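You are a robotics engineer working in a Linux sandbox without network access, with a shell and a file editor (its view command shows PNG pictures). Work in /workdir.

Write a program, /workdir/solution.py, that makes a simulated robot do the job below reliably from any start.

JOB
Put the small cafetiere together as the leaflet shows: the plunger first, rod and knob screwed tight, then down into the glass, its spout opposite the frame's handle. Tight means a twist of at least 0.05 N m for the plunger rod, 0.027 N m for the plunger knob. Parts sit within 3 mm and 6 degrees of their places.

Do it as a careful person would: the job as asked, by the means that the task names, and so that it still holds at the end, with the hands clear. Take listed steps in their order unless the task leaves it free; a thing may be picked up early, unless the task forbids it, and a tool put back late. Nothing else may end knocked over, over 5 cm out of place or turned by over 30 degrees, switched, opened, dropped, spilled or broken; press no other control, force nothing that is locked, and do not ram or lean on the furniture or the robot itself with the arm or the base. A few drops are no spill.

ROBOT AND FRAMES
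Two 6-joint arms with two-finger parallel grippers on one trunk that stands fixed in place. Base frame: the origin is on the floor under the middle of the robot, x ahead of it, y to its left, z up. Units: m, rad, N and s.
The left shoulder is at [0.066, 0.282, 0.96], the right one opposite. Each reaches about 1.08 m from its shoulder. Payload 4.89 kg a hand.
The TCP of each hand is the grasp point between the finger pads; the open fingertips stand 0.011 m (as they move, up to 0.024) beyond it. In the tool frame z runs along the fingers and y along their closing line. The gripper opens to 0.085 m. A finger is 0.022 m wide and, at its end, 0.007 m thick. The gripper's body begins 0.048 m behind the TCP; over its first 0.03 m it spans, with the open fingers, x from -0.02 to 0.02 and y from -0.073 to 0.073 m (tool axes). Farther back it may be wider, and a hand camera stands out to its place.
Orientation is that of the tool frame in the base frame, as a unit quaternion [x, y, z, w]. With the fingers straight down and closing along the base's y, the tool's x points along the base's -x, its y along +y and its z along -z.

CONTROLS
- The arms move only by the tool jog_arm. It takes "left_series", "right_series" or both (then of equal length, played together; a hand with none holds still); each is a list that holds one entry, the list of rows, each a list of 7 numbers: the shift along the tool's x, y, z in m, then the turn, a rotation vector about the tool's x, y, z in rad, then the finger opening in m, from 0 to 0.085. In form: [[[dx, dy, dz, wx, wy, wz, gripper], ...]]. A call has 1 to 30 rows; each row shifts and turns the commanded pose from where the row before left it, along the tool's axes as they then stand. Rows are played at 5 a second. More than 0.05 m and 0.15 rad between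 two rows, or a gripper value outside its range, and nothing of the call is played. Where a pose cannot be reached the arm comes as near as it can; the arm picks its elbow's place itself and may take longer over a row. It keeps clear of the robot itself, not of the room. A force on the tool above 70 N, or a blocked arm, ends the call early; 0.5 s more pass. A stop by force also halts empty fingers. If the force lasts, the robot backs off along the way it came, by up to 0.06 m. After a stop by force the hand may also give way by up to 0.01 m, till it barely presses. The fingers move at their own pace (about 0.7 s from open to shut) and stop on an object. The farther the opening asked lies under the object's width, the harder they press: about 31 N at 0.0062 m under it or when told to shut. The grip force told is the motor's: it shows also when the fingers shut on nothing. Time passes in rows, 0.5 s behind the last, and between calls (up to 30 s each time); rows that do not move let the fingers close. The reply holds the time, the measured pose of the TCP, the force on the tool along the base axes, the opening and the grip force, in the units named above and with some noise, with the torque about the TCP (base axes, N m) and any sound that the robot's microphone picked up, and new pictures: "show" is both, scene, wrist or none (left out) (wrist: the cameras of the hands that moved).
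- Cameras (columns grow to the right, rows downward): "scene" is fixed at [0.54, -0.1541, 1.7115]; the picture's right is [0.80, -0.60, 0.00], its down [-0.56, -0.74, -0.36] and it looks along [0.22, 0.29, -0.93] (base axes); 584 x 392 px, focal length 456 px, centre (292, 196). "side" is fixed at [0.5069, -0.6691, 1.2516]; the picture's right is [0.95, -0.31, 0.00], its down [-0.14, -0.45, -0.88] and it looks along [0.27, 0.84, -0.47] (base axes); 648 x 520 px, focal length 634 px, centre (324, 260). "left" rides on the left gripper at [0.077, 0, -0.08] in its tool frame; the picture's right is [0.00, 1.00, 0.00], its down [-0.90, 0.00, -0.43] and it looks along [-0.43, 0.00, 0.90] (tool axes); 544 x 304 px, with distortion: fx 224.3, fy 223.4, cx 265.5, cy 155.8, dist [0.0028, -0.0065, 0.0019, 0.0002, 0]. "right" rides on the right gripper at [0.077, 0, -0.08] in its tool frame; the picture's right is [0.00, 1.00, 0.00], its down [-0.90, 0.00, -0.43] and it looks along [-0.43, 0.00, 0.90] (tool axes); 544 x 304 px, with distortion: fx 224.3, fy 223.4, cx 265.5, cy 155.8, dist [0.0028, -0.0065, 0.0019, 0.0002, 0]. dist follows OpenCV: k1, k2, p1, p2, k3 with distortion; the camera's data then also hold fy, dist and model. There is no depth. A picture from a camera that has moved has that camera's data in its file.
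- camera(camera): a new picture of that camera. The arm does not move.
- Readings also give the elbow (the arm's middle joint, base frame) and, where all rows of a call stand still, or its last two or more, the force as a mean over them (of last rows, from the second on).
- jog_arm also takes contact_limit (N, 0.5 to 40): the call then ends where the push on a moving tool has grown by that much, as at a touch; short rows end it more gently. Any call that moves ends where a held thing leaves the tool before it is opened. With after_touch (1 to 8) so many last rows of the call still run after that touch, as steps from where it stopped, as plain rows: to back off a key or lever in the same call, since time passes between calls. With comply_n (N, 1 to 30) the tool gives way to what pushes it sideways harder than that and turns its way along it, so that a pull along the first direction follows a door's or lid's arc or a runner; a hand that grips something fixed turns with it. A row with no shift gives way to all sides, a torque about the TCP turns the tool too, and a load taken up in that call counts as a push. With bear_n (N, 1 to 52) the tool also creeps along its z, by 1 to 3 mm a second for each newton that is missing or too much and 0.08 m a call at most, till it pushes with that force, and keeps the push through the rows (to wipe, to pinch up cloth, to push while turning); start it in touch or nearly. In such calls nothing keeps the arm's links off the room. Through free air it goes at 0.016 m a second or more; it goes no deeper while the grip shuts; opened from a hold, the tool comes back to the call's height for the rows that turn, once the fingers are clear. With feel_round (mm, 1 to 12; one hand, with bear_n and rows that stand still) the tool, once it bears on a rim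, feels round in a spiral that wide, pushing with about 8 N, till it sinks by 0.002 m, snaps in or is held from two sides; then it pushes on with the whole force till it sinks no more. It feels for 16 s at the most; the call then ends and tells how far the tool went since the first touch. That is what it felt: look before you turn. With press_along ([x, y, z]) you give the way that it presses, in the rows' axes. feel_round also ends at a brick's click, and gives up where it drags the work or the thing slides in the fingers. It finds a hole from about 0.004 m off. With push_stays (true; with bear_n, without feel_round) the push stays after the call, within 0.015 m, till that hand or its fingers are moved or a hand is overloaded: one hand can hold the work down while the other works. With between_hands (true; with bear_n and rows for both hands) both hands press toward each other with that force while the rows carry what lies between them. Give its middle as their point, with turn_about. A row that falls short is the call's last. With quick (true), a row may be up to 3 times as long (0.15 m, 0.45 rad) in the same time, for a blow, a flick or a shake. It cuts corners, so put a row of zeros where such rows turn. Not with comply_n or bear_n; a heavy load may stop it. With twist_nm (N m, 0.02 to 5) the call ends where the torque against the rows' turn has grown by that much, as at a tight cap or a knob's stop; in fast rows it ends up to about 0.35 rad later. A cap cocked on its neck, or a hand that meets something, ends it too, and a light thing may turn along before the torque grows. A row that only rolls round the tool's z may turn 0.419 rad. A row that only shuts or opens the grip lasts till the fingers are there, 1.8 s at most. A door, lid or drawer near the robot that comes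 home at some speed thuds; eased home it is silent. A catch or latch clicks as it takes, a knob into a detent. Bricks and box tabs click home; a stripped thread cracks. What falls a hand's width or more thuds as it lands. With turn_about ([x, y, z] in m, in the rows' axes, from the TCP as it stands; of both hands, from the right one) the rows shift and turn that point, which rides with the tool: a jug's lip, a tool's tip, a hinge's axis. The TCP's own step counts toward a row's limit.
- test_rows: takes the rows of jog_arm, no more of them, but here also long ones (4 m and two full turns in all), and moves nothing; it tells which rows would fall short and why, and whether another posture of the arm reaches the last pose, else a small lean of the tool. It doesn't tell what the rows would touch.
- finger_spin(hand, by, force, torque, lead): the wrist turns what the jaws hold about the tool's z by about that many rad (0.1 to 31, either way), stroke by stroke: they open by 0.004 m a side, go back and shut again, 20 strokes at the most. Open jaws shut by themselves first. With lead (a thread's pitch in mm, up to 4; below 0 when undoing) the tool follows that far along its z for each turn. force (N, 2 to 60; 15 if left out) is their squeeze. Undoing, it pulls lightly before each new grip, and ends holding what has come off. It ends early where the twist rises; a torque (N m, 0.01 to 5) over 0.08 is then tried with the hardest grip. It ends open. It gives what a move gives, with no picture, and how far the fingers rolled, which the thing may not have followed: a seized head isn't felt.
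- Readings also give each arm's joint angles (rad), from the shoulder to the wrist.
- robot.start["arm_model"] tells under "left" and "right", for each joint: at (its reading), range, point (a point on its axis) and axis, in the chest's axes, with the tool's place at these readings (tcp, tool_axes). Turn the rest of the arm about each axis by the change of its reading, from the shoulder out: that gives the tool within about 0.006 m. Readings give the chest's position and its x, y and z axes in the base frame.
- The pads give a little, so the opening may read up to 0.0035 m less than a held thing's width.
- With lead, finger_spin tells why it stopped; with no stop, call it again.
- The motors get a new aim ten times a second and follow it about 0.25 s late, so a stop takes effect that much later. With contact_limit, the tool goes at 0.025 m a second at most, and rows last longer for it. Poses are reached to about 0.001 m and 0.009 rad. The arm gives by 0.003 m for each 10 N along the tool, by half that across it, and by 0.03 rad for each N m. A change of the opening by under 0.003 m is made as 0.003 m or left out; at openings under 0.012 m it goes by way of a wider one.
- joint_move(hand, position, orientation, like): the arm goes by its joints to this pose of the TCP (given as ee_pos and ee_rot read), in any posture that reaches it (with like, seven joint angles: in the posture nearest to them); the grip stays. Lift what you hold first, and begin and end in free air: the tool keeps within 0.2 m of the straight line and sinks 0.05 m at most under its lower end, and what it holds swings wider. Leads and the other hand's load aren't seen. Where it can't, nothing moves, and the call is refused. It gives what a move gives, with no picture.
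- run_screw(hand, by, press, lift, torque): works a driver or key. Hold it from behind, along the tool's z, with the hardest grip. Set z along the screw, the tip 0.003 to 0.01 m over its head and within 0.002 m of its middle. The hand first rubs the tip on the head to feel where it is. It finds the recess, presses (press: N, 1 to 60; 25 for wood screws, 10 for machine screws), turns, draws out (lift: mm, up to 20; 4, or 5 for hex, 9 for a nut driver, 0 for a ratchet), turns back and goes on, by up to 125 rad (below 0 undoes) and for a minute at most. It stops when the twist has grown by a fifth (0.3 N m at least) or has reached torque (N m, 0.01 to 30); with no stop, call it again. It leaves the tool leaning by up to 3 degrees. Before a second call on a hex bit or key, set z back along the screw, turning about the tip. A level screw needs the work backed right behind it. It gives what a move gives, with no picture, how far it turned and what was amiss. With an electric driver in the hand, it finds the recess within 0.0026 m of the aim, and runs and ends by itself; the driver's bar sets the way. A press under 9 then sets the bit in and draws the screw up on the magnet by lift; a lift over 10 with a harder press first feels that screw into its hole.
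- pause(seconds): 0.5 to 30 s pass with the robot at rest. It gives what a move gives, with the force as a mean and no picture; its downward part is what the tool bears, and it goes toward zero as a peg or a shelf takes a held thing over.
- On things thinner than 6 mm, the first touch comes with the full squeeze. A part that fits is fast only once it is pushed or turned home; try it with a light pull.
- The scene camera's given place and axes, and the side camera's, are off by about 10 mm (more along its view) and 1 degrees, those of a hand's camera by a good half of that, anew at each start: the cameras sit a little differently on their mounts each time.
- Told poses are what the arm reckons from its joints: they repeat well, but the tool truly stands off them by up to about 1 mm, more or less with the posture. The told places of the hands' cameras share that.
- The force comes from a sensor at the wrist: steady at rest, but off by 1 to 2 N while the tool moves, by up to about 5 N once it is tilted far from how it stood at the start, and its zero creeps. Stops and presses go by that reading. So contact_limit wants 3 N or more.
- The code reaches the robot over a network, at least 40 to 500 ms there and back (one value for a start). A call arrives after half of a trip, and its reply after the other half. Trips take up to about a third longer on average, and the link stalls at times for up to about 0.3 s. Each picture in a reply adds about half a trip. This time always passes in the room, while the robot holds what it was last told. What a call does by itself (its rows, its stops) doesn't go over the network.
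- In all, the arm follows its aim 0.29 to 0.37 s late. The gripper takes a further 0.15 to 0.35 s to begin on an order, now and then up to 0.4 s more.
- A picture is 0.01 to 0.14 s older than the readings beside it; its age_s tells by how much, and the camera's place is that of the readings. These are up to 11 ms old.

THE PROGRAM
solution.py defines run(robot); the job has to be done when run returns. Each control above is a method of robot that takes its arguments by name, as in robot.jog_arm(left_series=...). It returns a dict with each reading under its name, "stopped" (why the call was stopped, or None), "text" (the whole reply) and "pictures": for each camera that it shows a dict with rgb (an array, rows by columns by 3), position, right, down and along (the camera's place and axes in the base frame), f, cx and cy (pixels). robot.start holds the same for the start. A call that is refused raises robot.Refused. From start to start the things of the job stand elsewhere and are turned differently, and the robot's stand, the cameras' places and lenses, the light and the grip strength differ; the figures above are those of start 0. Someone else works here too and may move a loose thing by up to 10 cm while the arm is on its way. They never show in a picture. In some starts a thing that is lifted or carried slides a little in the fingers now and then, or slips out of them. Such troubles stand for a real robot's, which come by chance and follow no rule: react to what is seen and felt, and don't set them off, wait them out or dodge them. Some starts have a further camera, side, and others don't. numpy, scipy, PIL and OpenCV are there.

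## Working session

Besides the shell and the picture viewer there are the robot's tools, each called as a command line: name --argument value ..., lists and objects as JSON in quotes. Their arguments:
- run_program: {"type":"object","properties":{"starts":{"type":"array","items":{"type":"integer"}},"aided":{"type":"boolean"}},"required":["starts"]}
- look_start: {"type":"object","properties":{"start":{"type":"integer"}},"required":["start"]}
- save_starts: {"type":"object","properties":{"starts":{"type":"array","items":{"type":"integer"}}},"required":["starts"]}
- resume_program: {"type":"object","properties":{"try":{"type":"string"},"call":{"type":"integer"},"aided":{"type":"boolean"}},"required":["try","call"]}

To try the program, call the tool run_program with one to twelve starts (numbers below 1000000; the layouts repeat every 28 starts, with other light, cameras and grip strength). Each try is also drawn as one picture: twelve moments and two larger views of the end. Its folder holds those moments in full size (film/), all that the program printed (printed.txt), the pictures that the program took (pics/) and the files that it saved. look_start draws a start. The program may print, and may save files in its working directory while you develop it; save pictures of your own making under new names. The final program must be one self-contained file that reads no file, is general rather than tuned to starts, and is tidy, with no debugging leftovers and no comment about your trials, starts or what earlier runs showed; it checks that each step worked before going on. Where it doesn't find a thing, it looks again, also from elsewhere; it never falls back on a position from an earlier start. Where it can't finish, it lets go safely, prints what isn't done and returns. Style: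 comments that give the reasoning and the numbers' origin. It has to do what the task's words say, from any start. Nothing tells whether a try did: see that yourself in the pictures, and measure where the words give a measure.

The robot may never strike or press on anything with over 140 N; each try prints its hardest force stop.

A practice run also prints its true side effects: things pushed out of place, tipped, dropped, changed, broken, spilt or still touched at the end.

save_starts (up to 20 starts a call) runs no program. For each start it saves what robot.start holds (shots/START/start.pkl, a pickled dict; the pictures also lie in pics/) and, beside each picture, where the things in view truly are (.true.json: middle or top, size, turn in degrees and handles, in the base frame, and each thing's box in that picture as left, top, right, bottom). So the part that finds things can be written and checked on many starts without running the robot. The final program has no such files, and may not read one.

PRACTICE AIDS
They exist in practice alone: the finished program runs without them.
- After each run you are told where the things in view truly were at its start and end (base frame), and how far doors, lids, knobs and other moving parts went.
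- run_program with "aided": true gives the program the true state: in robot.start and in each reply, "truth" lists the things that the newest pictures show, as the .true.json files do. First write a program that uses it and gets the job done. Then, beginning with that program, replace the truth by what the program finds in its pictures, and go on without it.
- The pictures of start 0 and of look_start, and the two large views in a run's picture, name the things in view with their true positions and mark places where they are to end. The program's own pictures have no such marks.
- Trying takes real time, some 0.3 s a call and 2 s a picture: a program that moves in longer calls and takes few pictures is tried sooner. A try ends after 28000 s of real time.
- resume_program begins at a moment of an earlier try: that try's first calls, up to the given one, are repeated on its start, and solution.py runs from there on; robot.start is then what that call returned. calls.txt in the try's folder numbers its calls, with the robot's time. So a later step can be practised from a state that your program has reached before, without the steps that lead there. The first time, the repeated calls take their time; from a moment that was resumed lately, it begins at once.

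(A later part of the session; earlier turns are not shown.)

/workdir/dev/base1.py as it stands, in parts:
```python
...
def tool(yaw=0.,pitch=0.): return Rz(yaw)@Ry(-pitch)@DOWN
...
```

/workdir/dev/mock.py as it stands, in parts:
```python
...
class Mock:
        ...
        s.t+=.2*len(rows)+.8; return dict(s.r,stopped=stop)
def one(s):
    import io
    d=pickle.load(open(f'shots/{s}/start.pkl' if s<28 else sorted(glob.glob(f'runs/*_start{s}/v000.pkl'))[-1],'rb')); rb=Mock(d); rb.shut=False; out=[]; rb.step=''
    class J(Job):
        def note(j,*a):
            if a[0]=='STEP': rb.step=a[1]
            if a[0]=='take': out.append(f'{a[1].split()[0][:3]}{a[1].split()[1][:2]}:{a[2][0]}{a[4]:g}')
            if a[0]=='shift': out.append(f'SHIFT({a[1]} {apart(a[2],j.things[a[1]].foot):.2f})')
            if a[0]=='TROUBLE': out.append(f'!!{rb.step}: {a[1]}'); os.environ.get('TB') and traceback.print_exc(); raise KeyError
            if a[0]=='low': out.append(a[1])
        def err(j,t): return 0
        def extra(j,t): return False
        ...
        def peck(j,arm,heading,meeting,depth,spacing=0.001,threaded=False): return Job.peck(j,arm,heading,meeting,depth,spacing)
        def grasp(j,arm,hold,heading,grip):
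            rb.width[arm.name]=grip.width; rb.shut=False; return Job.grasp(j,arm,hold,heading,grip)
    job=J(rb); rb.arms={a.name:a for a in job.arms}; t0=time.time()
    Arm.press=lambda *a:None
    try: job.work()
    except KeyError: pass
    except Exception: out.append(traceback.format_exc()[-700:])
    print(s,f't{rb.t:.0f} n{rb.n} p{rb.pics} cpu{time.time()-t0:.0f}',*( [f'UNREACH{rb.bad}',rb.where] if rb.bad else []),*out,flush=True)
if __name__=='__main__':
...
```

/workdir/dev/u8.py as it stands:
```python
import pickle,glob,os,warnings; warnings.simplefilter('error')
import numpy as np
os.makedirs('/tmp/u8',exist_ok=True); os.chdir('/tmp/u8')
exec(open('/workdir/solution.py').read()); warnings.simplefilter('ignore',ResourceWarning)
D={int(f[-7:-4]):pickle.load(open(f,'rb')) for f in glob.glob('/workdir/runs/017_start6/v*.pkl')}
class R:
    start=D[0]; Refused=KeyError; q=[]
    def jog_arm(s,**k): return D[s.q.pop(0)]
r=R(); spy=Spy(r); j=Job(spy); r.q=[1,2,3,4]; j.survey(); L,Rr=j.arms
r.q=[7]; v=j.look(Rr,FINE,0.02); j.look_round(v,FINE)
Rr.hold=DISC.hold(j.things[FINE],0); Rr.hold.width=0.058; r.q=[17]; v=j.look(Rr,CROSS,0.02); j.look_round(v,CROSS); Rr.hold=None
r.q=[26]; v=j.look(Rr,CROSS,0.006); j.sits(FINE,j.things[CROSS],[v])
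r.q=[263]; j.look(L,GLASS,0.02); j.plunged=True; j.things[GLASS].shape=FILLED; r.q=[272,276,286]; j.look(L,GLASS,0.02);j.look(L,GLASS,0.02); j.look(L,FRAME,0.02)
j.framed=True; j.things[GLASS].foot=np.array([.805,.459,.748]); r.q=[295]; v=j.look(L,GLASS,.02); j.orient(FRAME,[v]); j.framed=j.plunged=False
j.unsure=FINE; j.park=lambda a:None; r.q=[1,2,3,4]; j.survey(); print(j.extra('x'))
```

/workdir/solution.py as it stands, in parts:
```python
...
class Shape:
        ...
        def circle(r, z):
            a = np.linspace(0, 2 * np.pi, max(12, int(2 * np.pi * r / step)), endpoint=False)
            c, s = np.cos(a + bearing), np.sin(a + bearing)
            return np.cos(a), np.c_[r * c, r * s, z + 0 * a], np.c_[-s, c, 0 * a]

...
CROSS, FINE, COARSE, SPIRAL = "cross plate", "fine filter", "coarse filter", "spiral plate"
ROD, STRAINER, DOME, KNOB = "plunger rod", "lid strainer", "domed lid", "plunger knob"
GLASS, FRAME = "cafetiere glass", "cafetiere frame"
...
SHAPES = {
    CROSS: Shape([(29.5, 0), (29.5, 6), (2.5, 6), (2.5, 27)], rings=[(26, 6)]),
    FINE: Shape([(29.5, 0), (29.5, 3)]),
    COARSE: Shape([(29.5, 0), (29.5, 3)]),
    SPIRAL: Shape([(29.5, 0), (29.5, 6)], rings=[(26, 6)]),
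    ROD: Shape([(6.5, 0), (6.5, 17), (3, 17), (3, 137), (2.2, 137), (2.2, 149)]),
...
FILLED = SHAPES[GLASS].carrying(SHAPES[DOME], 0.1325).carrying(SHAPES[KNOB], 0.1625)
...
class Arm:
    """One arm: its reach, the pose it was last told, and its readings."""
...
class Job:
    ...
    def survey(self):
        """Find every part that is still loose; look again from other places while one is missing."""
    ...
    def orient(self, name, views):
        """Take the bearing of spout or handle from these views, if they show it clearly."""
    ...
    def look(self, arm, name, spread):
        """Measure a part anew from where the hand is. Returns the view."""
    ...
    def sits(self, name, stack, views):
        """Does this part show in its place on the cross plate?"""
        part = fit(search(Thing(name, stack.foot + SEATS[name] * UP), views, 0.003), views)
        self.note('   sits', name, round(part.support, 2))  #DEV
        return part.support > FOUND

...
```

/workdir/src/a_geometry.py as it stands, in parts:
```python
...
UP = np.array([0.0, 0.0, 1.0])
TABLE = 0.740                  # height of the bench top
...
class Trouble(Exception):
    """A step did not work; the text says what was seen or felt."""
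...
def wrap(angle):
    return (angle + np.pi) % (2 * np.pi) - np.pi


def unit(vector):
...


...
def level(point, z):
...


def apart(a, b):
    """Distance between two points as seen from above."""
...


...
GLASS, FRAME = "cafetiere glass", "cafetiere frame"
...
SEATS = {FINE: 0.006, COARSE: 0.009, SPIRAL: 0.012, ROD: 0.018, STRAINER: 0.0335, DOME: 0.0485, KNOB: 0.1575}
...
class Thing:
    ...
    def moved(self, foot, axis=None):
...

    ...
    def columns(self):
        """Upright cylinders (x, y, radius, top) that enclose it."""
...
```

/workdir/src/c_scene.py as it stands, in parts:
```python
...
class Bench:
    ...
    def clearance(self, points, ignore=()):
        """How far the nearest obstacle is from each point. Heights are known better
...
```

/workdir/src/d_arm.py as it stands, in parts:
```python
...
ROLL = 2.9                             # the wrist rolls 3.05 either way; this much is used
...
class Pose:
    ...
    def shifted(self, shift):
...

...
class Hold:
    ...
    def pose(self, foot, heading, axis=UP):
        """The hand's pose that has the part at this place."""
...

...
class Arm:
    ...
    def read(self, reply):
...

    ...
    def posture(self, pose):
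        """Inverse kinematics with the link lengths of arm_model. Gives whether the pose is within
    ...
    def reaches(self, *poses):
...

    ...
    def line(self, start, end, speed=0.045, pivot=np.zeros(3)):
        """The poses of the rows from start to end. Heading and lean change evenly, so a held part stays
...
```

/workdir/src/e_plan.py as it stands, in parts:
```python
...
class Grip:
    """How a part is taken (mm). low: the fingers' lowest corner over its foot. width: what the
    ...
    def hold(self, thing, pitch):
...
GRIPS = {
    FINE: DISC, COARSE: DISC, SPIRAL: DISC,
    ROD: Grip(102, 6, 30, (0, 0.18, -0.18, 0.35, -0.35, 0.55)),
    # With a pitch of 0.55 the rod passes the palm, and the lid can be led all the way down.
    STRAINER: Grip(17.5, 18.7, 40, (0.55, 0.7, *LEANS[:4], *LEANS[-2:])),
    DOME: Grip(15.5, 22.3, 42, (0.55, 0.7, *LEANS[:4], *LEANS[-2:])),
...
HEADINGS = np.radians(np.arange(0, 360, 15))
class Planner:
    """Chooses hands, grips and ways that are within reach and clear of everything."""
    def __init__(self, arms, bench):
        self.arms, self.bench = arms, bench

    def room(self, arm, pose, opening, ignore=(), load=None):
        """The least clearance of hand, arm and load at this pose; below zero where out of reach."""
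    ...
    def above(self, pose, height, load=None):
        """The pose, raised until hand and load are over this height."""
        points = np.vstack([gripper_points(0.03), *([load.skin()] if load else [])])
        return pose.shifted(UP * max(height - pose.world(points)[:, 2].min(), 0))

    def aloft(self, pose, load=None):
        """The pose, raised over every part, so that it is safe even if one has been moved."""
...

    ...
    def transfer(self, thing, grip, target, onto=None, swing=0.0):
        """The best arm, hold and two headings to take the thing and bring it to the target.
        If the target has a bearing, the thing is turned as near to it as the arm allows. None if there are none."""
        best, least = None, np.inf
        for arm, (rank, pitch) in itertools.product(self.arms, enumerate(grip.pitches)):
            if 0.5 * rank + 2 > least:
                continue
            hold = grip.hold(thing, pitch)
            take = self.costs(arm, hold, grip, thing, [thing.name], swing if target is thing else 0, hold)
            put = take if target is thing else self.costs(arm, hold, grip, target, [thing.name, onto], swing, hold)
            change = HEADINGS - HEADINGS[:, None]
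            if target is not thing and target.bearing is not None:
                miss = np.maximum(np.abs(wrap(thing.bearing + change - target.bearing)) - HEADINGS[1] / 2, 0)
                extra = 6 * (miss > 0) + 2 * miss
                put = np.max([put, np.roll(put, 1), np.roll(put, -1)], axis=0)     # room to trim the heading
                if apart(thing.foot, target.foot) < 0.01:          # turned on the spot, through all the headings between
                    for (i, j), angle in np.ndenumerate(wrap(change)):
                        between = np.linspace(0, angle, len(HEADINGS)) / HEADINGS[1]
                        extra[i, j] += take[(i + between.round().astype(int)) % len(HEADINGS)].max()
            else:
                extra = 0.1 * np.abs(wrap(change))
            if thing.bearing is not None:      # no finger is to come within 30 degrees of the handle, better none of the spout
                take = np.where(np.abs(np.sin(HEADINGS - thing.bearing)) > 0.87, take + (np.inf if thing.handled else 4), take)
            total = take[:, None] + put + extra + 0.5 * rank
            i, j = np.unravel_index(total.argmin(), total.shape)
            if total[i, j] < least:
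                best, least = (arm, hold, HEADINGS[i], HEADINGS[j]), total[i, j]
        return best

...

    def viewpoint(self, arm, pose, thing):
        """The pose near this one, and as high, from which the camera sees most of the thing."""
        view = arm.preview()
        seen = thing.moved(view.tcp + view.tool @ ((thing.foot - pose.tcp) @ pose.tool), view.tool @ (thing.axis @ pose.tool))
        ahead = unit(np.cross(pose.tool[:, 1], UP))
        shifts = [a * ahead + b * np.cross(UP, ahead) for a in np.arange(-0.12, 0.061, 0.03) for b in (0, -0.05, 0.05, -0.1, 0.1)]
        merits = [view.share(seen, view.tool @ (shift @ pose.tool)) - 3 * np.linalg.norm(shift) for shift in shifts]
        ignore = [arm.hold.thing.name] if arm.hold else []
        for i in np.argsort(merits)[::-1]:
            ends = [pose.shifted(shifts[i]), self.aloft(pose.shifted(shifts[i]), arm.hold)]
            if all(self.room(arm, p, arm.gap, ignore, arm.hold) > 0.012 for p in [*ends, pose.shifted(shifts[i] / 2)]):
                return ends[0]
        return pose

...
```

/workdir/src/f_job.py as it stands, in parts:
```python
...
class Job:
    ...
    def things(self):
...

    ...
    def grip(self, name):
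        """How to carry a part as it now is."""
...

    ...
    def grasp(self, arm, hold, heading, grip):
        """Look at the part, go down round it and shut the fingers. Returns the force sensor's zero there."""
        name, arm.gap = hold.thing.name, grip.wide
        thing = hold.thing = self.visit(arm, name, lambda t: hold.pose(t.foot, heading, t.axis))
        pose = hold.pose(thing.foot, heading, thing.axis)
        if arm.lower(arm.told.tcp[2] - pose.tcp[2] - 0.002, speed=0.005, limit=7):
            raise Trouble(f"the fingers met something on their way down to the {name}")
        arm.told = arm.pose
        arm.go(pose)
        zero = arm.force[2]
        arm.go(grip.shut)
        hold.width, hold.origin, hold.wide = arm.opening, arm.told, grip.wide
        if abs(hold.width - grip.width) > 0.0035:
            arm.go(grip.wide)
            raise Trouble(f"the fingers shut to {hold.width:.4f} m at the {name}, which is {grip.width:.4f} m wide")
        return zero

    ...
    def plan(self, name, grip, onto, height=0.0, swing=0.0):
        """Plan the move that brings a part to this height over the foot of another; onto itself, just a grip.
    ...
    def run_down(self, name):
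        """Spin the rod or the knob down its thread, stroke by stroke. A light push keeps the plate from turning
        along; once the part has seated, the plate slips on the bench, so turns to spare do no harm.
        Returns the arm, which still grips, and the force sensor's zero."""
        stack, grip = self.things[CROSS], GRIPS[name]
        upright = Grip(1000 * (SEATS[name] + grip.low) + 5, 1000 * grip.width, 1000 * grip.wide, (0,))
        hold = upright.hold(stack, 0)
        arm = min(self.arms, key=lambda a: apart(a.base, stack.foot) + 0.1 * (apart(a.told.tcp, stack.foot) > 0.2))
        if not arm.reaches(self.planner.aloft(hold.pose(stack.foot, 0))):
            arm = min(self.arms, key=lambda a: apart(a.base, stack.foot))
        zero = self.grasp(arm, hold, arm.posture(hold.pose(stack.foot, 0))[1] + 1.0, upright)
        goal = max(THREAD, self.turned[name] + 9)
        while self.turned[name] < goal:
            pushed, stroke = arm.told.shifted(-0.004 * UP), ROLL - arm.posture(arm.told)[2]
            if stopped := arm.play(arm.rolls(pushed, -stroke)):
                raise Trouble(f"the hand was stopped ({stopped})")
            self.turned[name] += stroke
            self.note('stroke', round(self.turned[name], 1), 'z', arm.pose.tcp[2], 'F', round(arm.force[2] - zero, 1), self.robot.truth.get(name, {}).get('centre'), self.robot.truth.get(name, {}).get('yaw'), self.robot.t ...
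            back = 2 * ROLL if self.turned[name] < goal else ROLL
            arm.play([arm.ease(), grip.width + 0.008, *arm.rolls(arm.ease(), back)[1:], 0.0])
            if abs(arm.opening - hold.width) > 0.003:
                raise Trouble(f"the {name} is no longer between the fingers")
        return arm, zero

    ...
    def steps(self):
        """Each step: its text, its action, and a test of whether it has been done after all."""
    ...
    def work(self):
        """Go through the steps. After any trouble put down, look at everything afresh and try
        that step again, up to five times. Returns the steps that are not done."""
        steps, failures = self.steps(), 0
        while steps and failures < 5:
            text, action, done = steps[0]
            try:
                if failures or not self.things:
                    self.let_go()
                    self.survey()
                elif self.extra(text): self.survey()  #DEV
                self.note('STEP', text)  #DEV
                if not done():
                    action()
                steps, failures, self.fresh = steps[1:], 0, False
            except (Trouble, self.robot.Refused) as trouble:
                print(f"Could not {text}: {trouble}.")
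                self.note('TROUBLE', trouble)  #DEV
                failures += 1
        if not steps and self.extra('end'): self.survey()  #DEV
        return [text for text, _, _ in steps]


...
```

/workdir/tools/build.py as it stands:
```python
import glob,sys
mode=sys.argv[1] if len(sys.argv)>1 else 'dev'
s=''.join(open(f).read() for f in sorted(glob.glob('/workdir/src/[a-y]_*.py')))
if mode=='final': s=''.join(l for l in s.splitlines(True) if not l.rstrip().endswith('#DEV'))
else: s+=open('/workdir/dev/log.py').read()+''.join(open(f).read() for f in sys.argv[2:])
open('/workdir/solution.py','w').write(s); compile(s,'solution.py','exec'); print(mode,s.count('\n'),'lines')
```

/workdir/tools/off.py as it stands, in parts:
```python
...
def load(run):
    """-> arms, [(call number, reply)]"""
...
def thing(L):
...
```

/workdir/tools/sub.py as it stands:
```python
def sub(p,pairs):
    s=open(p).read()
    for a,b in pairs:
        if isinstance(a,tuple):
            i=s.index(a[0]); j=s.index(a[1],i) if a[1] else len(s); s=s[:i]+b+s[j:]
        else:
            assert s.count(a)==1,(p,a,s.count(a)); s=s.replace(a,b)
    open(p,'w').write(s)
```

```bash
cd /workdir && export OMP_NUM_THREADS=1 && cat > /tmp/d1.py <<'E'
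import sys; sys.argv=['x']
exec(open('/workdir/dev/mock.py').read().split("if __name__")[0])
_r=Planner.route
def route(self,arm,goal):
    try: return _r(self,arm,goal)
    except Trouble:
        print('things',{n:(t.foot.round(3),t.bearing) for n,t in self.bench.things.items()},'wall',self.bench.wall)
        start, end = (self.aloft(pose, arm.hold) for pose in (arm.told, goal))
        ways = [[start, end]]
        for back in (0.1, 0.2):
            ways.append([start, *(p.shifted(back * unit(level(arm.base - p.tcp, 0) * (1, 1, 0)) + 0.01 * UP) for p in (start, end)), end])
        for way in ways:
            print('way')
            for p in [p for a, b in zip(way, way[1:]) for p in arm.line(a, b)]:
                r=arm.posture(p); print(p.tcp,p.tool[:,2],r[0],round(r[1],2),round(r[2],2),round(self.room(arm,p,.04,[GLASS],arm.hold),3), round(np.linalg.norm(r[3][4]-arm.base),3))
        raise
Planner.route=route
one(6)
E
python /tmp/d1.py 2>&1 | cut -c1-400 | head -70
```

```text
things {'cafetiere frame': (array([0.81, 0.46, 0.74]), np.float64(1.6060357608363103)), 'cafetiere glass': (array([0.68, 0.5 , 0.74]), np.float64(6.255530153407383))} wall 0.7799999999999706
way
[0.68 0.49 0.98] [-0.57  0.72 -0.41] True 0.04 -2.63 0.064 0.715
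[0.67 0.49 0.98] [-0.48  0.78 -0.41] True 0.02 -2.54 0.065 0.689
[0.67 0.48 0.98] [-0.39  0.83 -0.41] True -0.01 -2.43 0.066 0.661
[0.67 0.48 0.98] [-0.29  0.87 -0.41] False -0.03 -2.3 -1.0 0.629
[0.67 0.47 0.98] [-0.19  0.89 -0.41] False -0.05 -2.13 -1.0 0.595
[0.66 0.47 0.98] [-0.08  0.91 -0.41] False -0.06 -1.93 -1.0 0.559
[0.66 0.46 0.98] [ 0.02  0.91 -0.41] False -0.07 -1.68 -1.0 0.524
[0.66 0.46 0.98] [ 0.13  0.9  -0.41] False -0.08 -1.42 -1.0 0.493
[0.66 0.45 0.98] [ 0.23  0.88 -0.41] False -0.08 -1.16 -1.0 0.468
[0.65 0.45 0.98] [ 0.33  0.85 -0.41] False -0.08 -0.94 -1.0 0.447
[0.65 0.44 0.98] [ 0.43  0.81 -0.41] True -0.07 -0.75 0.079 0.429
[0.65 0.44 0.98] [ 0.52  0.75 -0.41] True -0.06 -0.59 0.082 0.41
[0.65 0.44 0.98] [ 0.6   0.68 -0.41] True -0.04 -0.46 0.084 0.391
way
[0.64 0.49 0.98] [-0.65  0.65 -0.41] True 0.07 -2.71 0.094 0.708
[0.61 0.49 0.99] [-0.65  0.65 -0.41] True 0.06 -2.71 0.126 0.677
[0.58 0.48 0.99] [-0.65  0.65 -0.41] True 0.06 -2.71 0.151 0.647
[0.58 0.48 0.99] [-0.57  0.72 -0.41] True 0.03 -2.64 0.151 0.625
[0.57 0.48 0.99] [-0.48  0.78 -0.41] True 0.0 -2.56 0.151 0.601
[0.57 0.47 0.99] [-0.39  0.83 -0.41] True -0.02 -2.45 0.151 0.573
[0.57 0.47 0.99] [-0.29  0.87 -0.41] False -0.05 -2.33 -1.0 0.543
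[0.57 0.46 0.99] [-0.19  0.89 -0.41] False -0.07 -2.18 -1.0 0.51
[0.56 0.46 0.99] [-0.08  0.91 -0.41] False -0.09 -1.98 -1.0 0.474
[0.56 0.46 0.99] [ 0.02  0.91 -0.41] False -0.1 -1.75 -1.0 0.438
[0.56 0.45 0.99] [ 0.13  0.9  -0.41] False -0.11 -1.49 -1.0 0.405
[0.56 0.45 0.99] [ 0.23  0.88 -0.41] False -0.11 -1.23 -1.0 0.377
[0.56 0.44 0.99] [ 0.33  0.85 -0.41] False -0.11 -0.99 -1.0 0.354
[0.55 0.44 0.99] [ 0.43  0.81 -0.41] False -0.1 -0.79 -1.0 0.334
[0.55 0.44 0.99] [ 0.52  0.75 -0.41] True -0.08 -0.62 0.181 0.315
[0.55 0.43 0.99] [ 0.6   0.68 -0.41] False -0.06 -0.48 -1.0 0.295
[0.58 0.43 0.99] [ 0.6   0.68 -0.41] True -0.05 -0.47 0.151 0.327
[0.61 0.43 0.98] [ 0.6   0.68 -0.41] True -0.04 -0.47 0.117 0.359
[0.65 0.44 0.98] [ 0.6   0.68 -0.41] True -0.04 -0.46 0.084 0.391
way
[0.64 0.49 0.98] [-0.65  0.65 -0.41] True 0.07 -2.71 0.101 0.701
[0.6  0.49 0.98] [-0.65  0.65 -0.41] True 0.06 -2.71 0.139 0.664
[0.56 0.48 0.99] [-0.65  0.65 -0.41] True 0.06 -2.71 0.143 0.628
[0.52 0.48 0.99] [-0.65  0.65 -0.41] True 0.05 -2.71 0.147 0.591
[0.48 0.47 0.99] [-0.65  0.65 -0.41] True 0.05 -2.72 0.151 0.556
[0.48 0.47 0.99] [-0.57  0.72 -0.41] True 0.01 -2.65 0.151 0.535
[0.47 0.46 0.99] [-0.48  0.78 -0.41] True -0.02 -2.58 0.151 0.512
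[0.47 0.46 0.99] [-0.39  0.83 -0.41] True -0.05 -2.48 0.162 0.487
[0.47 0.46 0.99] [-0.29  0.87 -0.41] False -0.08 -2.37 -1.0 0.459
[0.47 0.46 0.99] [-0.19  0.89 -0.41] False -0.1 -2.23 -1.0 0.428
[0.46 0.45 0.99] [-0.08  0.91 -0.41] False -0.12 -2.06 -1.0 0.394
[0.46 0.45 0.99] [ 0.02  0.91 -0.41] False -0.14 -1.85 -1.0 0.358
[0.46 0.45 0.99] [ 0.13  0.9  -0.41] False -0.15 -1.6 -1.0 0.322
[0.46 0.44 0.99] [ 0.23  0.88 -0.41] False -0.16 -1.34 -1.0 0.29
[0.46 0.44 0.99] [ 0.33  0.85 -0.41] False -0.16 -1.08 -1.0 0.264
[0.45 0.44 0.99] [ 0.43  0.81 -0.41] False -0.15 -0.85 -1.0 0.242
[0.45 0.43 0.99] [ 0.52  0.75 -0.41] False -0.13 -0.67 -1.0 0.222
[0.45 0.43 0.99] [ 0.6   0.68 -0.41] False -0.09 -0.51 -1.0 0.201
[0.49 0.43 0.99] [ 0.6   0.68 -0.41] False -0.07 -0.49 -1.0 0.238
[0.53 0.43 0.99] [ 0.6   0.68 -0.41] False -0.06 -0.48 -1.0 0.275
[0.57 0.43 0.98] [ 0.6   0.68 -0.41] True -0.05 -0.48 0.164 0.314
[0.61 0.43 0.98] [ 0.6   0.68 -0.41] True -0.04 -0.47 0.124 0.352
[0.65 0.44 0.98] [ 0.6   0.68 -0.41] True -0.04 -0.46 0.084 0.391
Could not set the glass into the frame, spout opposite the handle: the left hand has no clear way.
6 t607 n280 p61 cpu6 finfi:r-0 coafi:l-0 spipl:l-0 pluro:r0.18 lidst:l0.55 domli:l0.55 plukn:l-0 cropl:l-0 cafgl:l1.15 !!set the glass into the frame, spout opposite the handle: the left hand has no clear way
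```

```bash
cd /workdir && export OMP_NUM_THREADS=1 && python - <<'E'
exec(open('tools/sub.py').read())
sub('src/e_plan.py',[
("        self.arms, self.bench = arms, bench\n","        self.arms, self.bench = arms, bench\n        self.tried = []                    # the grips (part, arm, heading) of this step; a retry prefers others\n"),
(("            total = take[:, None] + put + extra + 0.5 * rank","    def viewpoint"),
'''            for name, used, heading in self.tried:
                take = take + (name == thing.name and used is arm) * (np.abs(wrap(HEADINGS - heading)) < 0.5)
            total = take[:, None] + put + extra + 0.5 * rank
            for i, j in zip(*np.unravel_index(np.argsort(total, axis=None)[:40], total.shape)):
                ends = hold.pose(thing.foot, HEADINGS[i], thing.axis), hold.pose(target.foot, HEADINGS[j], target.axis)
                if total[i, j] < least and self.way(arm, *ends, hold) and self.way(arm, arm.told, ends[0]):
                    best, least = (arm, hold, HEADINGS[i], HEADINGS[j]), total[i, j]
        return best

    def way(self, arm, start, goal, load=None):
        """Poses that lead the hand straight up, across over all the parts, and down to the goal; None if none do."""
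        first, last = self.aloft(start, load), self.aloft(goal, load)
        while not arm.reaches(first) and first.tcp[2] > start.tcp[2]:
            first = first.shifted(-0.005 * UP)
        ignore = [load.thing.name] if load else []
        for back in (0, 0.1, 0.2):         # nearer to the robot there is room to turn the hand
            drawn = [p.shifted(back * unit(level(arm.base - p.tcp, 0)) + 0.01 * UP) for p in (first, last) if back]
            way = [first, *drawn, last]
            if all(self.room(arm, pose, max(arm.gap, 0.04), ignore, load) > 0.004
                   for a, b in zip(way, way[1:]) for pose in arm.line(a, b)):
                return [*way, goal]
        return None

    def route(self, arm, goal):
        """The way from where the hand is, less the poses that would not move it."""
        if not (way := self.way(arm, arm.told, goal, arm.hold)):
            raise Trouble(f"the {arm.name} hand has no clear way")
        return [pose for pose, before in zip(way, [arm.told, *way])
                if np.linalg.norm(pose.tcp - before.tcp) + np.abs(pose.tool - before.tool).sum() > 1e-3]

''')])
sub('src/f_job.py',[
("        name, arm.gap = hold.thing.name, grip.wide\n","        name, arm.gap = hold.thing.name, grip.wide\n        self.planner.tried.append((name, arm, heading))\n"),
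("steps, failures, self.fresh = steps[1:], 0, False","steps, failures, self.fresh, self.planner.tried = steps[1:], 0, False, []"),
])
E
time python dev/mock.py 0 1 5 6 9 13 17 18 20 21 24 27 32 42
```

```text
0 t686 n312 p69 cpu8 SHIFT(cross plate 0.08) cropl:l-0 finfi:r-0 coafi:r-0 spipl:l-0 pluro:r0.18 lidst:r0.55 domli:l0.55 plukn:l-0.3 cropl:l-0.3 cafgl:r0.95
1 t728 n329 p74 cpu10 SHIFT(cross plate 0.24) cropl:r-0.75 finfi:r-0 coafi:r-0 spipl:l-0 pluro:r0.18 lidst:r0.55 domli:r0.55 plukn:r-0.75 cropl:l-0.3 cafgl:l0.95 cafgl:l0.95
5 t686 n312 p69 cpu8 SHIFT(cross plate 0.19) cropl:l-0.3 finfi:r-0 coafi:r-0 spipl:l-0 pluro:r0.18 lidst:r0.55 domli:r0.55 plukn:l-0 cropl:l-0.3 cafgl:l0.95 <frame 0.4 0.02>
6 t646 n295 p66 cpu7 finfi:r-0 coafi:l-0 spipl:l-0 pluro:r0.18 lidst:l0.55 domli:l0.55 plukn:l-0 cropl:l-0 cafgl:l0.95
9 t655 n306 p69 cpu8 SHIFT(cross plate 0.13) cropl:l-0 finfi:r-0 coafi:r-0 spipl:r-0 pluro:r-0 lidst:r0.55 domli:r0.55 plukn:l-0 cropl:l-0 cafgl:l0.95
13 t724 n327 p74 cpu9 SHIFT(cross plate 0.18) cropl:l-0.55 finfi:r-0 coafi:r-0 spipl:l-0 pluro:r0.35 lidst:l0.55 domli:l0.55 plukn:l-0 cropl:l-0 cafgl:l0.95 cafgl:l0.95
17 t696 n314 p69 cpu8 SHIFT(cross plate 0.43) cropl:r-0.3 finfi:r-0 coafi:r-0 spipl:l-0 pluro:r0.18 lidst:l0.55 domli:l0.55 plukn:r-0 cropl:l-0 cafgl:r0.95
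18 t669 n309 p69 cpu9 SHIFT(cross plate 0.24) cropl:r-0 finfi:r-0 coafi:r-0 spipl:r-0 pluro:r0.18 lidst:r0.55 domli:l0.55 plukn:l-0.55 cropl:l-0 cafgl:r0.95
20 t685 n314 p71 cpu8 finfi:r-0 coafi:r-0 spipl:r-0 pluro:r-0 lidst:l0.55 domli:r0.55 plukn:l-0 cropl:l-0 cafgl:r0.95 <frame 0.4 0.003> cafgl:l0.95
21 t704 n317 p71 cpu9 finfi:r-0.2 coafi:r-0.2 spipl:l-0 pluro:r0.35 lidst:r0.55 domli:r0.55 plukn:l-0 cropl:l-0.3 cafgl:l0.95 cafgl:r0.95
24 t675 n309 p69 cpu9 SHIFT(cross plate 0.16) cropl:l-0 finfi:r0.2 coafi:r0.2 spipl:r0.2 pluro:r0.55 lidst:l0.55 domli:r0.55 plukn:l-0 cropl:l-0.75 cafgl:l0.95
27 t683 n312 p69 cpu8 SHIFT(cross plate 0.06) cropl:l-0 finfi:l-0 coafi:r-0 spipl:l-0 pluro:r0.18 lidst:l0.55 domli:r0.55 plukn:l-0 cropl:l-0 cafgl:r0.95
32 t690 n310 p69 cpu9 SHIFT(cross plate 0.29) cropl:l-0 finfi:r-0.2 coafi:r-0.2 spipl:l-0 pluro:r0.35 lidst:r0.55 domli:r0.55 plukn:l-0.3 cropl:l-0.3 cafgl:l0.95
42 t671 n310 p69 cpu8 SHIFT(cross plate 0.43) cropl:l-0 finfi:l-0 coafi:r-0 spipl:l-0 pluro:r0.35 lidst:r0.55 domli:l0.55 plukn:l0.3 cropl:l-0 cafgl:l0.95 <frame 0.4 0.02>
real	0m59.885s
user	1m52.269s
sys	0m4.460s
```

```bash
cd /workdir && export OMP_NUM_THREADS=1 && python tools/build.py dev && python - <<'E'
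exec(open('tools/sub.py').read())
s=open('dev/u8.py').read()
s=s[:s.index("r.q=[26]")]+'''r.q=[26]; v=j.look(Rr,CROSS,0.006); j.sits(FINE,j.things,[v])
keep=dict(j.things)
r.q=[263]; j.look(L,GLASS,0.02); j.fitted=[FINE,COARSE,SPIRAL,ROD,STRAINER,DOME,KNOB,CROSS]; j.things[GLASS].shape=FILLED; r.q=[272,276,286]; v=j.look(L,GLASS,0.02); j.sits(CROSS,j.things,[v]); j.look(L,GLASS,0.02); j.look(L,FRAME,0.02)
j.fitted.append(GLASS); j.things[GLASS].foot=np.array([.805,.459,.748]); r.q=[295]; v=j.look(L,GLASS,.02); j.orient(FRAME,[v]); j.sits(GLASS,j.things,[v])
j.park=lambda a:None; Arm.go=lambda *a,**k:None; r.q=[295]*3; j.circle(GLASS)
j.fitted=[]; j.things[GLASS].shape=SHAPES[GLASS]
j.unsure=FINE;  r.q=[1,2,3,4]; j.survey(); print(j.extra('x'))
'''
open('dev/u8.py','w').write(s)
E
python dev/u8.py; grep -v jog_arm /tmp/u8/log.txt | cut -c1-200; python -m pyflakes solution.py 2>&1 | head
```

```text
dev 1706 lines
False
[4 t10 w9] survey [] fine filtr[ 0.9 -0.2  0. ]0.57 coarse fit[0.8 0.1 0. ]0.67 cafetieref[-2.7  0.6  0. ]0.31 plunger ko[-1.4  0.7  0. ]0.61 lid straie[-0.8  0.9  0. ]0.39 cross plae[-0.5  0.2  0. ]0
[4 t10 w9]    bearing cafetiere glass 359.7 0.19 was None true 358.0 [-1.5 -0.   0. ]
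[4 t10 w9]    bearing cafetiere frame 91.2 0.59 was None true 92.0 [-2.5  2.   0. ]
[5 t25 w9]       drift [-67.   -5.2 -68.2] [ 0.     0.    -1.044]
[5 t25 w9] look fine filter moved [-0.3  0.6  0. ] sup 0.65 share 1.0 err [0.6 0.3 0. ]
[5 t25 w9]       neighbour coarse filter 1.0 0.92
[5 t25 w9]       neighbour lid strainer 1.0 0.65
[5 t25 w9]       neighbour cross plate 0.72 0.54
[5 t25 w9]       neighbour spiral plate 1.0 0.56
[5 t25 w9]       neighbour plunger rod 1.0 0.48
[6 t41 w9]       drift [-137.2  182.   -68.3] [ 0.     0.    -1.044]
[6 t41 w9]    inhand fine filter 0.51 [-0.  -0.5  0.4] 0.031 err [0.8 0.  0.4] tilt 0 op 0.0589
[6 t41 w9] look cross plate moved [ 1.2 -0.2  0. ] sup 0.54 share 1.0 err [ 0.7 -0.   0. ]
[6 t41 w9]       neighbour lid strainer 1.0 0.62
[6 t41 w9]       neighbour spiral plate 1.0 0.73
[7 t56 w9]       drift [-136.3  181.3 -179.4] [ 0.     0.    -1.044]
[7 t56 w9] look cross plate moved [-0.3 -1.3  0. ] sup 0.34 share 1.0 err [ 0.3 -0.3  0. ]
[7 t56 w9]    sits fine filter 0.64
[8 t561 w9]       drift [-129.9  212.9   74.5] [ 0.006 -0.    -0.259]
[8 t561 w9] look cafetiere glass moved [ 0.4 -0.3  0. ] sup 0.58 share 1.0 err [-1.2 -0.3  0. ]
[8 t561 w9]    bearing cafetiere glass 357.7 0.36 was 359.7 true 358.0 [-1.2 -0.3  0. ]
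[9 t580 w9]       drift [-174.9  148.6  -21.5] [ 0.     0.004 -0.259]
[9 t580 w9] look cafetiere glass moved [0.7 0.  0. ] sup 0.58 share 1.0 err [-0.4 -0.3  0. ]
[9 t580 w9]    bearing cafetiere glass 176.0 0.05 was 357.7 true 358.0 [-0.4 -0.3  0. ]
[9 t580 w9]    sits cross plate 0.53
[10 t588 w9]       drift [-149.7  125.3  -23. ] [-1.098 -0.458 -2.139]
[10 t588 w9] look cafetiere glass moved [-0.2  1.5  0. ] sup 0.43 share 0.7 err [-0.6  1.2  0. ]
[11 t606 w9]       drift [-16.5  -8.  -45.1] [-0.388 -0.89  -0.75 ]
[11 t606 w10] look cafetiere frame moved [ 1.5 -3.7  0. ] sup 0.4 share 0.84 err [-1.1 -1.6  0. ]
[12 t625 w10]       drift [-68.5  85.4  -3.4] [-0.382 -0.898 -0.753]
[12 t625 w10] look cafetiere glass moved [-0.2  1.5  0. ] sup 0.46 share 0.67 err [-0.2  1.5  0. ]
[12 t625 w10]    bearing cafetiere frame 88.5 0.7 was 91.2 true 90.0 [-1.9  0.3  0. ]
[13 t625 w10]       drift [-68.5  85.4  -3.4] [-0.382 -0.898 -0.753]
[14 t625 w10]       drift [-68.5  85.4  -3.4] [-0.382 -0.898 -0.753]
[15 t625 w10]       drift [-68.5  85.4  -3.4] [-0.382 -0.898 -0.753]
[15 t625 w10] look cafetiere glass moved [-0.2  1.5  0. ] sup 0.46 share 0.67 err [-0.2  1.5  0. ]
[15 t625 w10]    bearing cafetiere frame 89.8 0.69 was 88.5 true 90.0 [ 0.7  1.1 -1.1]
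[19 t10 w19] survey [] fine filtr[ 0.9 -0.2  0. ]0.57 coarse fit[0.8 0.1 0. ]0.67 cafetieref[-2.7  0.6  0. ]0.31 plunger ko[-1.4  0.7  0. ]0.61 lid straie[-0.8  0.9  0. ]0.39 cross plae[-0.5  0.2  0. 
[19 t10 w19]    bearing cafetiere glass 359.7 0.19 was None true 358.0 [-1.5 -0.   0. ]
[19 t10 w19]    bearing cafetiere frame 91.2 0.59 was 89.8 true 92.0 [-2.5  2.   0. ]
python3.13: No module named pyflakesException ignored in: <_io.FileIO name='/workdir/solution.py' mode='rb' closefd=True>
Traceback (most recent call last):
  File "/workdir/dev/u8.py", line 4, in <module>
    exec(open('/workdir/solution.py').read()); warnings.simplefilter('ignore',ResourceWarning)
ResourceWarning: unclosed file <_io.TextIOWrapper name='/workdir/solution.py' mode='r' encoding='UTF-8'>
```

```bash
cd /workdir && export OMP_NUM_THREADS=1 && python - <<'E'
exec(open('tools/sub.py').read())
sub('dev/mock.py',[
("def one(s):\n    import io\n","""def shove(j,rng,out):
    b=j.bench
    for _ in range(200):
        n=rng.choice([n for n in b.things if n not in (FINE,COARSE,SPIRAL,ROD)]); t=b.things[n]; a=rng.uniform(0,7)
        g=t.moved(level(t.foot,TABLE)+rng.uniform(.04,.1)*np.array([np.cos(a),np.sin(a),0]),UP)
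        if all((b.clearance(np.array([[x,y,TABLE+.001]]),[n])>r+.004).all() and x-r>b.front for x,y,r,_ in g.columns()) and min(apart(g.foot,a.base) for a in j.arms)<.93:
            b.things[n]=g; out.append(f'@{n[-5:]}{g.foot[:2]}'); return
def one(s):
    seed,s=divmod(s,100); rng=np.random.default_rng(seed*100+s); when=rng.choice(12,3) if seed else []; count=[0]
"""),
("            if a[0]=='STEP': rb.step=a[1]\n","""            if a[0]=='STEP':
                rb.step=a[1]
                for _ in range(list(when).count(count[0])): shove(j,rng,out)
                count[0]+=1
"""),
("    print(s,f't","    if seed: out=[o for o in out if ':l' not in o[:8] and ':r' not in o[:8] and o[0]!='<']\n    if seed and not any(o[0]!='@' and 'SHIFT(cross' not in o for o in out) and not rb.bad: return\n    print(seed*100+s,f't"),
])
E
L=""; for k in 1 2 3 4; do for s in 0 1 5 6 9 13 17 18 20 21 24 27 32 42; do L="$L $((k*100+s))"; done; done; time timeout 570 python dev/mock.py $L | grep -v "^Could"
```

```text
109 t697 n322 p72 cpu10 SHIFT(cross plate 0.13) @frame[0.87 0.35] @plate[ 0.67 -0.02] @glass[0.75 0.32] SHIFT(cafetiere glass 0.04)
309 t687 n320 p72 cpu9 @frame[0.92 0.34] SHIFT(cross plate 0.13) @ knob[0.71 0.15] @ knob[0.66 0.24] SHIFT(cafetiere glass 0.07)
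320 t589 n276 p61 cpu8 @ainer[0.65 0.19] @ainer[0.7  0.15] @frame[0.82 0.13] !!set the glass into the frame, spout opposite the handle: the left hand has no clear way
324 t700 n314 p69 cpu9 UNREACH2 ('left', array([0.87, 0.09, 0.97]), 'screw the plunger knob tight', np.float64(0.5004194348814616)) SHIFT(cross plate 0.16) @frame[0.79 0.01] @plate[0.87 0.09] @ knob[0.8  0.18]
332 t689 n311 p69 cpu10 UNREACH644 ('left', array([0.86, 0.06, 0.97]), 'screw the plunger knob tight', np.float64(0.5265152858290768)) SHIFT(cross plate 0.29) @ knob[0.94 0.24] @frame[0.83 0.17] @plate[0.9  0.02]
real	4m1.835s
user	7m45.363s
sys	0m12.606s
```

```bash
cd /workdir && export OMP_NUM_THREADS=1 && python - <<'E'
exec(open('tools/sub.py').read())
sub('src/f_job.py',[
(("        stack, grip = self.things[CROSS], GRIPS[name]\n        upright","        goal = max("),
'''        grip = GRIPS[name]
        upright = Grip(1000 * (SEATS[name] + grip.low) + 5, 1000 * grip.width, 1000 * grip.wide, (0,))
        arm, hold, heading, _ = self.plan(CROSS, upright, CROSS, swing=2 * ROLL - 3 * HEADINGS[1])
        zero = self.grasp(arm, hold, heading, upright)
''')])
sub('src/e_plan.py',[("total = take[:, None] + put + extra + 0.5 * rank\n","total = take[:, None] + put + extra + 0.5 * rank + 0.5 * apart(arm.told.tcp, thing.foot)\n")])
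E
sed -i 's/^one(6)/one(320)/' /tmp/d1.py; TB=1 python /tmp/d1.py 2>&1 | cut -c1-300 | (head -32; echo; tail -22); python dev/mock.py 324 332
```

```text
Traceback (most recent call last):
  File "/workdir/src/f_job.py", line 538, in work
    action()
    ~~~~~~^^
  File "/workdir/src/f_job.py", line 502, in frame_glass
    self.peck(arm, there, self.offer(arm, there, FRAME), 0.012, spacing=0.0012)
                          ~~~~~~~~~~^^^^^^^^^^^^^^^^^^^
  File "/workdir/src/f_job.py", line 329, in offer
    hold, point = arm.hold, meeting(self.visit(arm, onto, lambda t: arm.hold.pose(meeting(t), heading)))
                                    ~~~~~~~~~~^^^^^^^^^^^^^^^^^^^^^^^^^^^^^^^^^^^^^^^^^^^^^^^^^^^^^^^^^
  File "/workdir/src/f_job.py", line 208, in visit
    arm.go(*self.planner.route(arm, self.planner.viewpoint(arm, self.planner.aloft(pose_at(thing), arm.hold), thing)))
            ~~~~~~~~~~~~~~~~~~^^^^^^^^^^^^^^^^^^^^^^^^^^^^^^^^^^^^^^^^^^^^^^^^^^^^^^^^^^^^^^^^^^^^^^^^^^^^^^^^^^^^^^^
  File "/tmp/d1.py", line 5, in route
    try: return _r(self,arm,goal)
                ~~^^^^^^^^^^^^^^^
  File "/workdir/src/e_plan.py", line 135, in route
    raise Trouble(f"the {arm.name} hand has no clear way")
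Trouble: the left hand has no clear way
things {'cafetiere frame': (array([0.82, 0.13, 0.74]), np.float64(2.4682754293994456)), 'cafetiere glass': (array([0.71, 0.31, 0.74]), np.float64(3.546092439391912))} wall 0.6299999999999738
way
[0.72 0.31 0.98] [-0.65 -0.49 -0.58] True 0.18 2.85 0.03 0.781
[0.73 0.31 0.98] [-0.59 -0.56 -0.58] True 0.2 2.79 0.017 0.769
[0.73 0.31 0.98] [-0.51 -0.63 -0.58] True 0.22 2.71 0.006 0.754
[0.73 0.3  0.98] [-0.43 -0.69 -0.58] True 0.23 2.62 -0.002 0.736
[0.74 0.3  0.98] [-0.35 -0.74 -0.58] True 0.25 2.53 -0.008 0.716
[0.74 0.3  0.98] [-0.25 -0.77 -0.58] True 0.26 2.42 -0.011 0.694
[0.75 0.29 0.98] [-0.16 -0.8  -0.58] True 0.27 2.29 -0.012 0.67
[0.75 0.29 0.98] [-0.06 -0.81 -0.58] True 0.28 2.14 -0.01 0.643
[0.76 0.29 0.98] [ 0.04 -0.81 -0.58] True 0.29 1.97 -0.005 0.616
[0.76 0.28 0.98] [ 0.14 -0.8  -0.58] True 0.29 1.77 0.001 0.589
[0.77 0.28 0.98] [ 0.23 -0.78 -0.58] True 0.28 1.56 0.01 0.564

[0.53 0.34 0.99] [-0.51 -0.63 -0.58] True 0.34 2.8 -0.016 0.578
[0.54 0.34 0.99] [-0.43 -0.69 -0.58] True 0.37 2.73 -0.023 0.563
[0.54 0.33 0.99] [-0.35 -0.74 -0.58] True 0.4 2.66 -0.028 0.546
[0.55 0.33 0.99] [-0.25 -0.77 -0.58] True 0.42 2.57 -0.031 0.527
[0.55 0.33 0.99] [-0.16 -0.8  -0.58] True 0.44 2.47 -0.03 0.505
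[0.56 0.33 0.99] [-0.06 -0.81 -0.58] True 0.46 2.36 -0.027 0.482
[0.56 0.32 0.99] [ 0.04 -0.81 -0.58] True 0.47 2.23 -0.021 0.456
[0.57 0.32 0.99] [ 0.14 -0.8  -0.58] True 0.48 2.08 -0.012 0.429
[0.57 0.32 0.99] [ 0.23 -0.78 -0.58] True 0.48 1.9 -0.002 0.401
[0.58 0.32 0.99] [ 0.32 -0.75 -0.58] True 0.48 1.69 0.01 0.373
[0.58 0.31 0.99] [ 0.41 -0.7  -0.58] True 0.47 1.46 0.022 0.347
[0.59 0.31 0.99] [ 0.49 -0.65 -0.58] True 0.45 1.23 0.033 0.326
[0.59 0.31 0.99] [ 0.57 -0.58 -0.58] True 0.42 1.01 0.044 0.31
[0.6  0.31 0.99] [ 0.63 -0.51 -0.58] True 0.38 0.8 0.056 0.3
[0.6  0.3  0.99] [ 0.69 -0.43 -0.58] False 0.33 0.62 -1.0 0.295
[0.64 0.3  0.99] [ 0.69 -0.43 -0.58] True 0.28 0.57 0.072 0.335
[0.68 0.29 0.99] [ 0.69 -0.43 -0.58] True 0.24 0.53 0.075 0.376
[0.72 0.28 0.98] [ 0.69 -0.43 -0.58] True 0.2 0.5 0.067 0.416
[0.76 0.27 0.98] [ 0.69 -0.43 -0.58] True 0.17 0.47 0.05 0.457
[0.8  0.26 0.98] [ 0.69 -0.43 -0.58] True 0.14 0.45 0.049 0.497
Could not set the glass into the frame, spout opposite the handle: the left hand has no clear way.
320 t577 n272 p61 cpu8 @ainer[0.65 0.19] @ainer[0.7  0.15] @frame[0.82 0.13] !!set the glass into the frame, spout opposite the handle: the left hand has no clear way
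```

```bash
cd /workdir && export OMP_NUM_THREADS=1 && python - <<'E'
exec(open('tools/sub.py').read())
sub('src/e_plan.py',[
(("            ends = [pose.shifted(shifts[i]), self.aloft","        return pose\n\n    def free_spots"),
'''            spot = pose.shifted(shifts[i])
            passes = spot, self.aloft(spot, arm.hold), pose.shifted(shifts[i] / 2)
            if all(self.room(arm, p, arm.gap, ignore, arm.hold) > 0.012 for p in passes) and self.way(arm, arm.told, spot, arm.hold):
                return spot
''')])
E
L="320 324 332"; for k in 5 6 7 8; do for s in 0 1 5 6 9 13 17 18 20 21 24 27 32 42; do L="$L $((k*100+s))"; done; done; time timeout 570 python dev/mock.py $L 0 1 13 24 | grep -v "^Could"
```

```text
527 t662 n306 p69 cpu9 UNREACH22 ('left', array([0.63, 0.32, 0.9 ]), 'set the glass into the frame, spout opposite the handle', np.float64(0.30247336146407544)) SHIFT(cross plate 0.06) @ainer[0.82 0.22] @ainer[0.88 0.19] @frame[0.68 0.21]
627 t650 n303 p69 cpu9 UNREACH22 ('left', array([0.63, 0.32, 0.9 ]), 'set the glass into the frame, spout opposite the handle', np.float64(0.30298650431653823)) @plate[0.79 0.01] SHIFT(cross plate 0.04) @plate[0.72 0.02] @frame[0.71 0.13]
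701 t41 n19 p7 cpu24 @glass[0.92 0.08] SHIFT(cafetiere glass 0.08) !!lay the cross plate out: the cross plate cannot be laid out
0 t668 n307 p69 cpu9 SHIFT(cross plate 0.08) cropl:l-0 finfi:r-0 coafi:r-0 spipl:l-0 pluro:r0.18 lidst:r0.55 domli:r0.55 plukn:l-0.3 cropl:l-0.3 cafgl:l0.95
1 t709 n324 p74 cpu10 SHIFT(cross plate 0.24) cropl:r-0.75 finfi:r-0 coafi:r-0 spipl:r-0 pluro:r0.18 lidst:r0.55 domli:r0.55 plukn:r-0.75 cropl:l-0.3 cafgl:l0.95 cafgl:l0.95
13 t711 n323 p74 cpu10 SHIFT(cross plate 0.18) cropl:l-0.55 finfi:r-0 coafi:r-0 spipl:l-0 pluro:r0.35 lidst:l0.55 domli:l0.55 plukn:l-0 cropl:l-0 cafgl:l0.95 cafgl:l0.95
24 t660 n304 p69 cpu9 SHIFT(cross plate 0.16) cropl:l-0 finfi:r0.2 coafi:r0.2 spipl:r0.2 pluro:r0.55 lidst:l0.55 domli:l0.55 plukn:l-0 cropl:l-0.75 cafgl:r0.95
real	5m2.832s
user	9m45.821s
sys	0m13.863s
```

```bash
cd /workdir && export OMP_NUM_THREADS=1 && python tools/build.py dev && python dev/u8.py 2>&1 | tail -3 | cut -c1-100; rm -rf /tmp/src_019; cp -r src /tmp/src_019
```

```text
dev 1704 lines
    exec(open('/workdir/solution.py').read()); warnings.simplefilter('ignore',ResourceWarning)
ResourceWarning: unclosed file <_io.TextIOWrapper name='/workdir/solution.py' mode='r' encoding='UTF
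False
```

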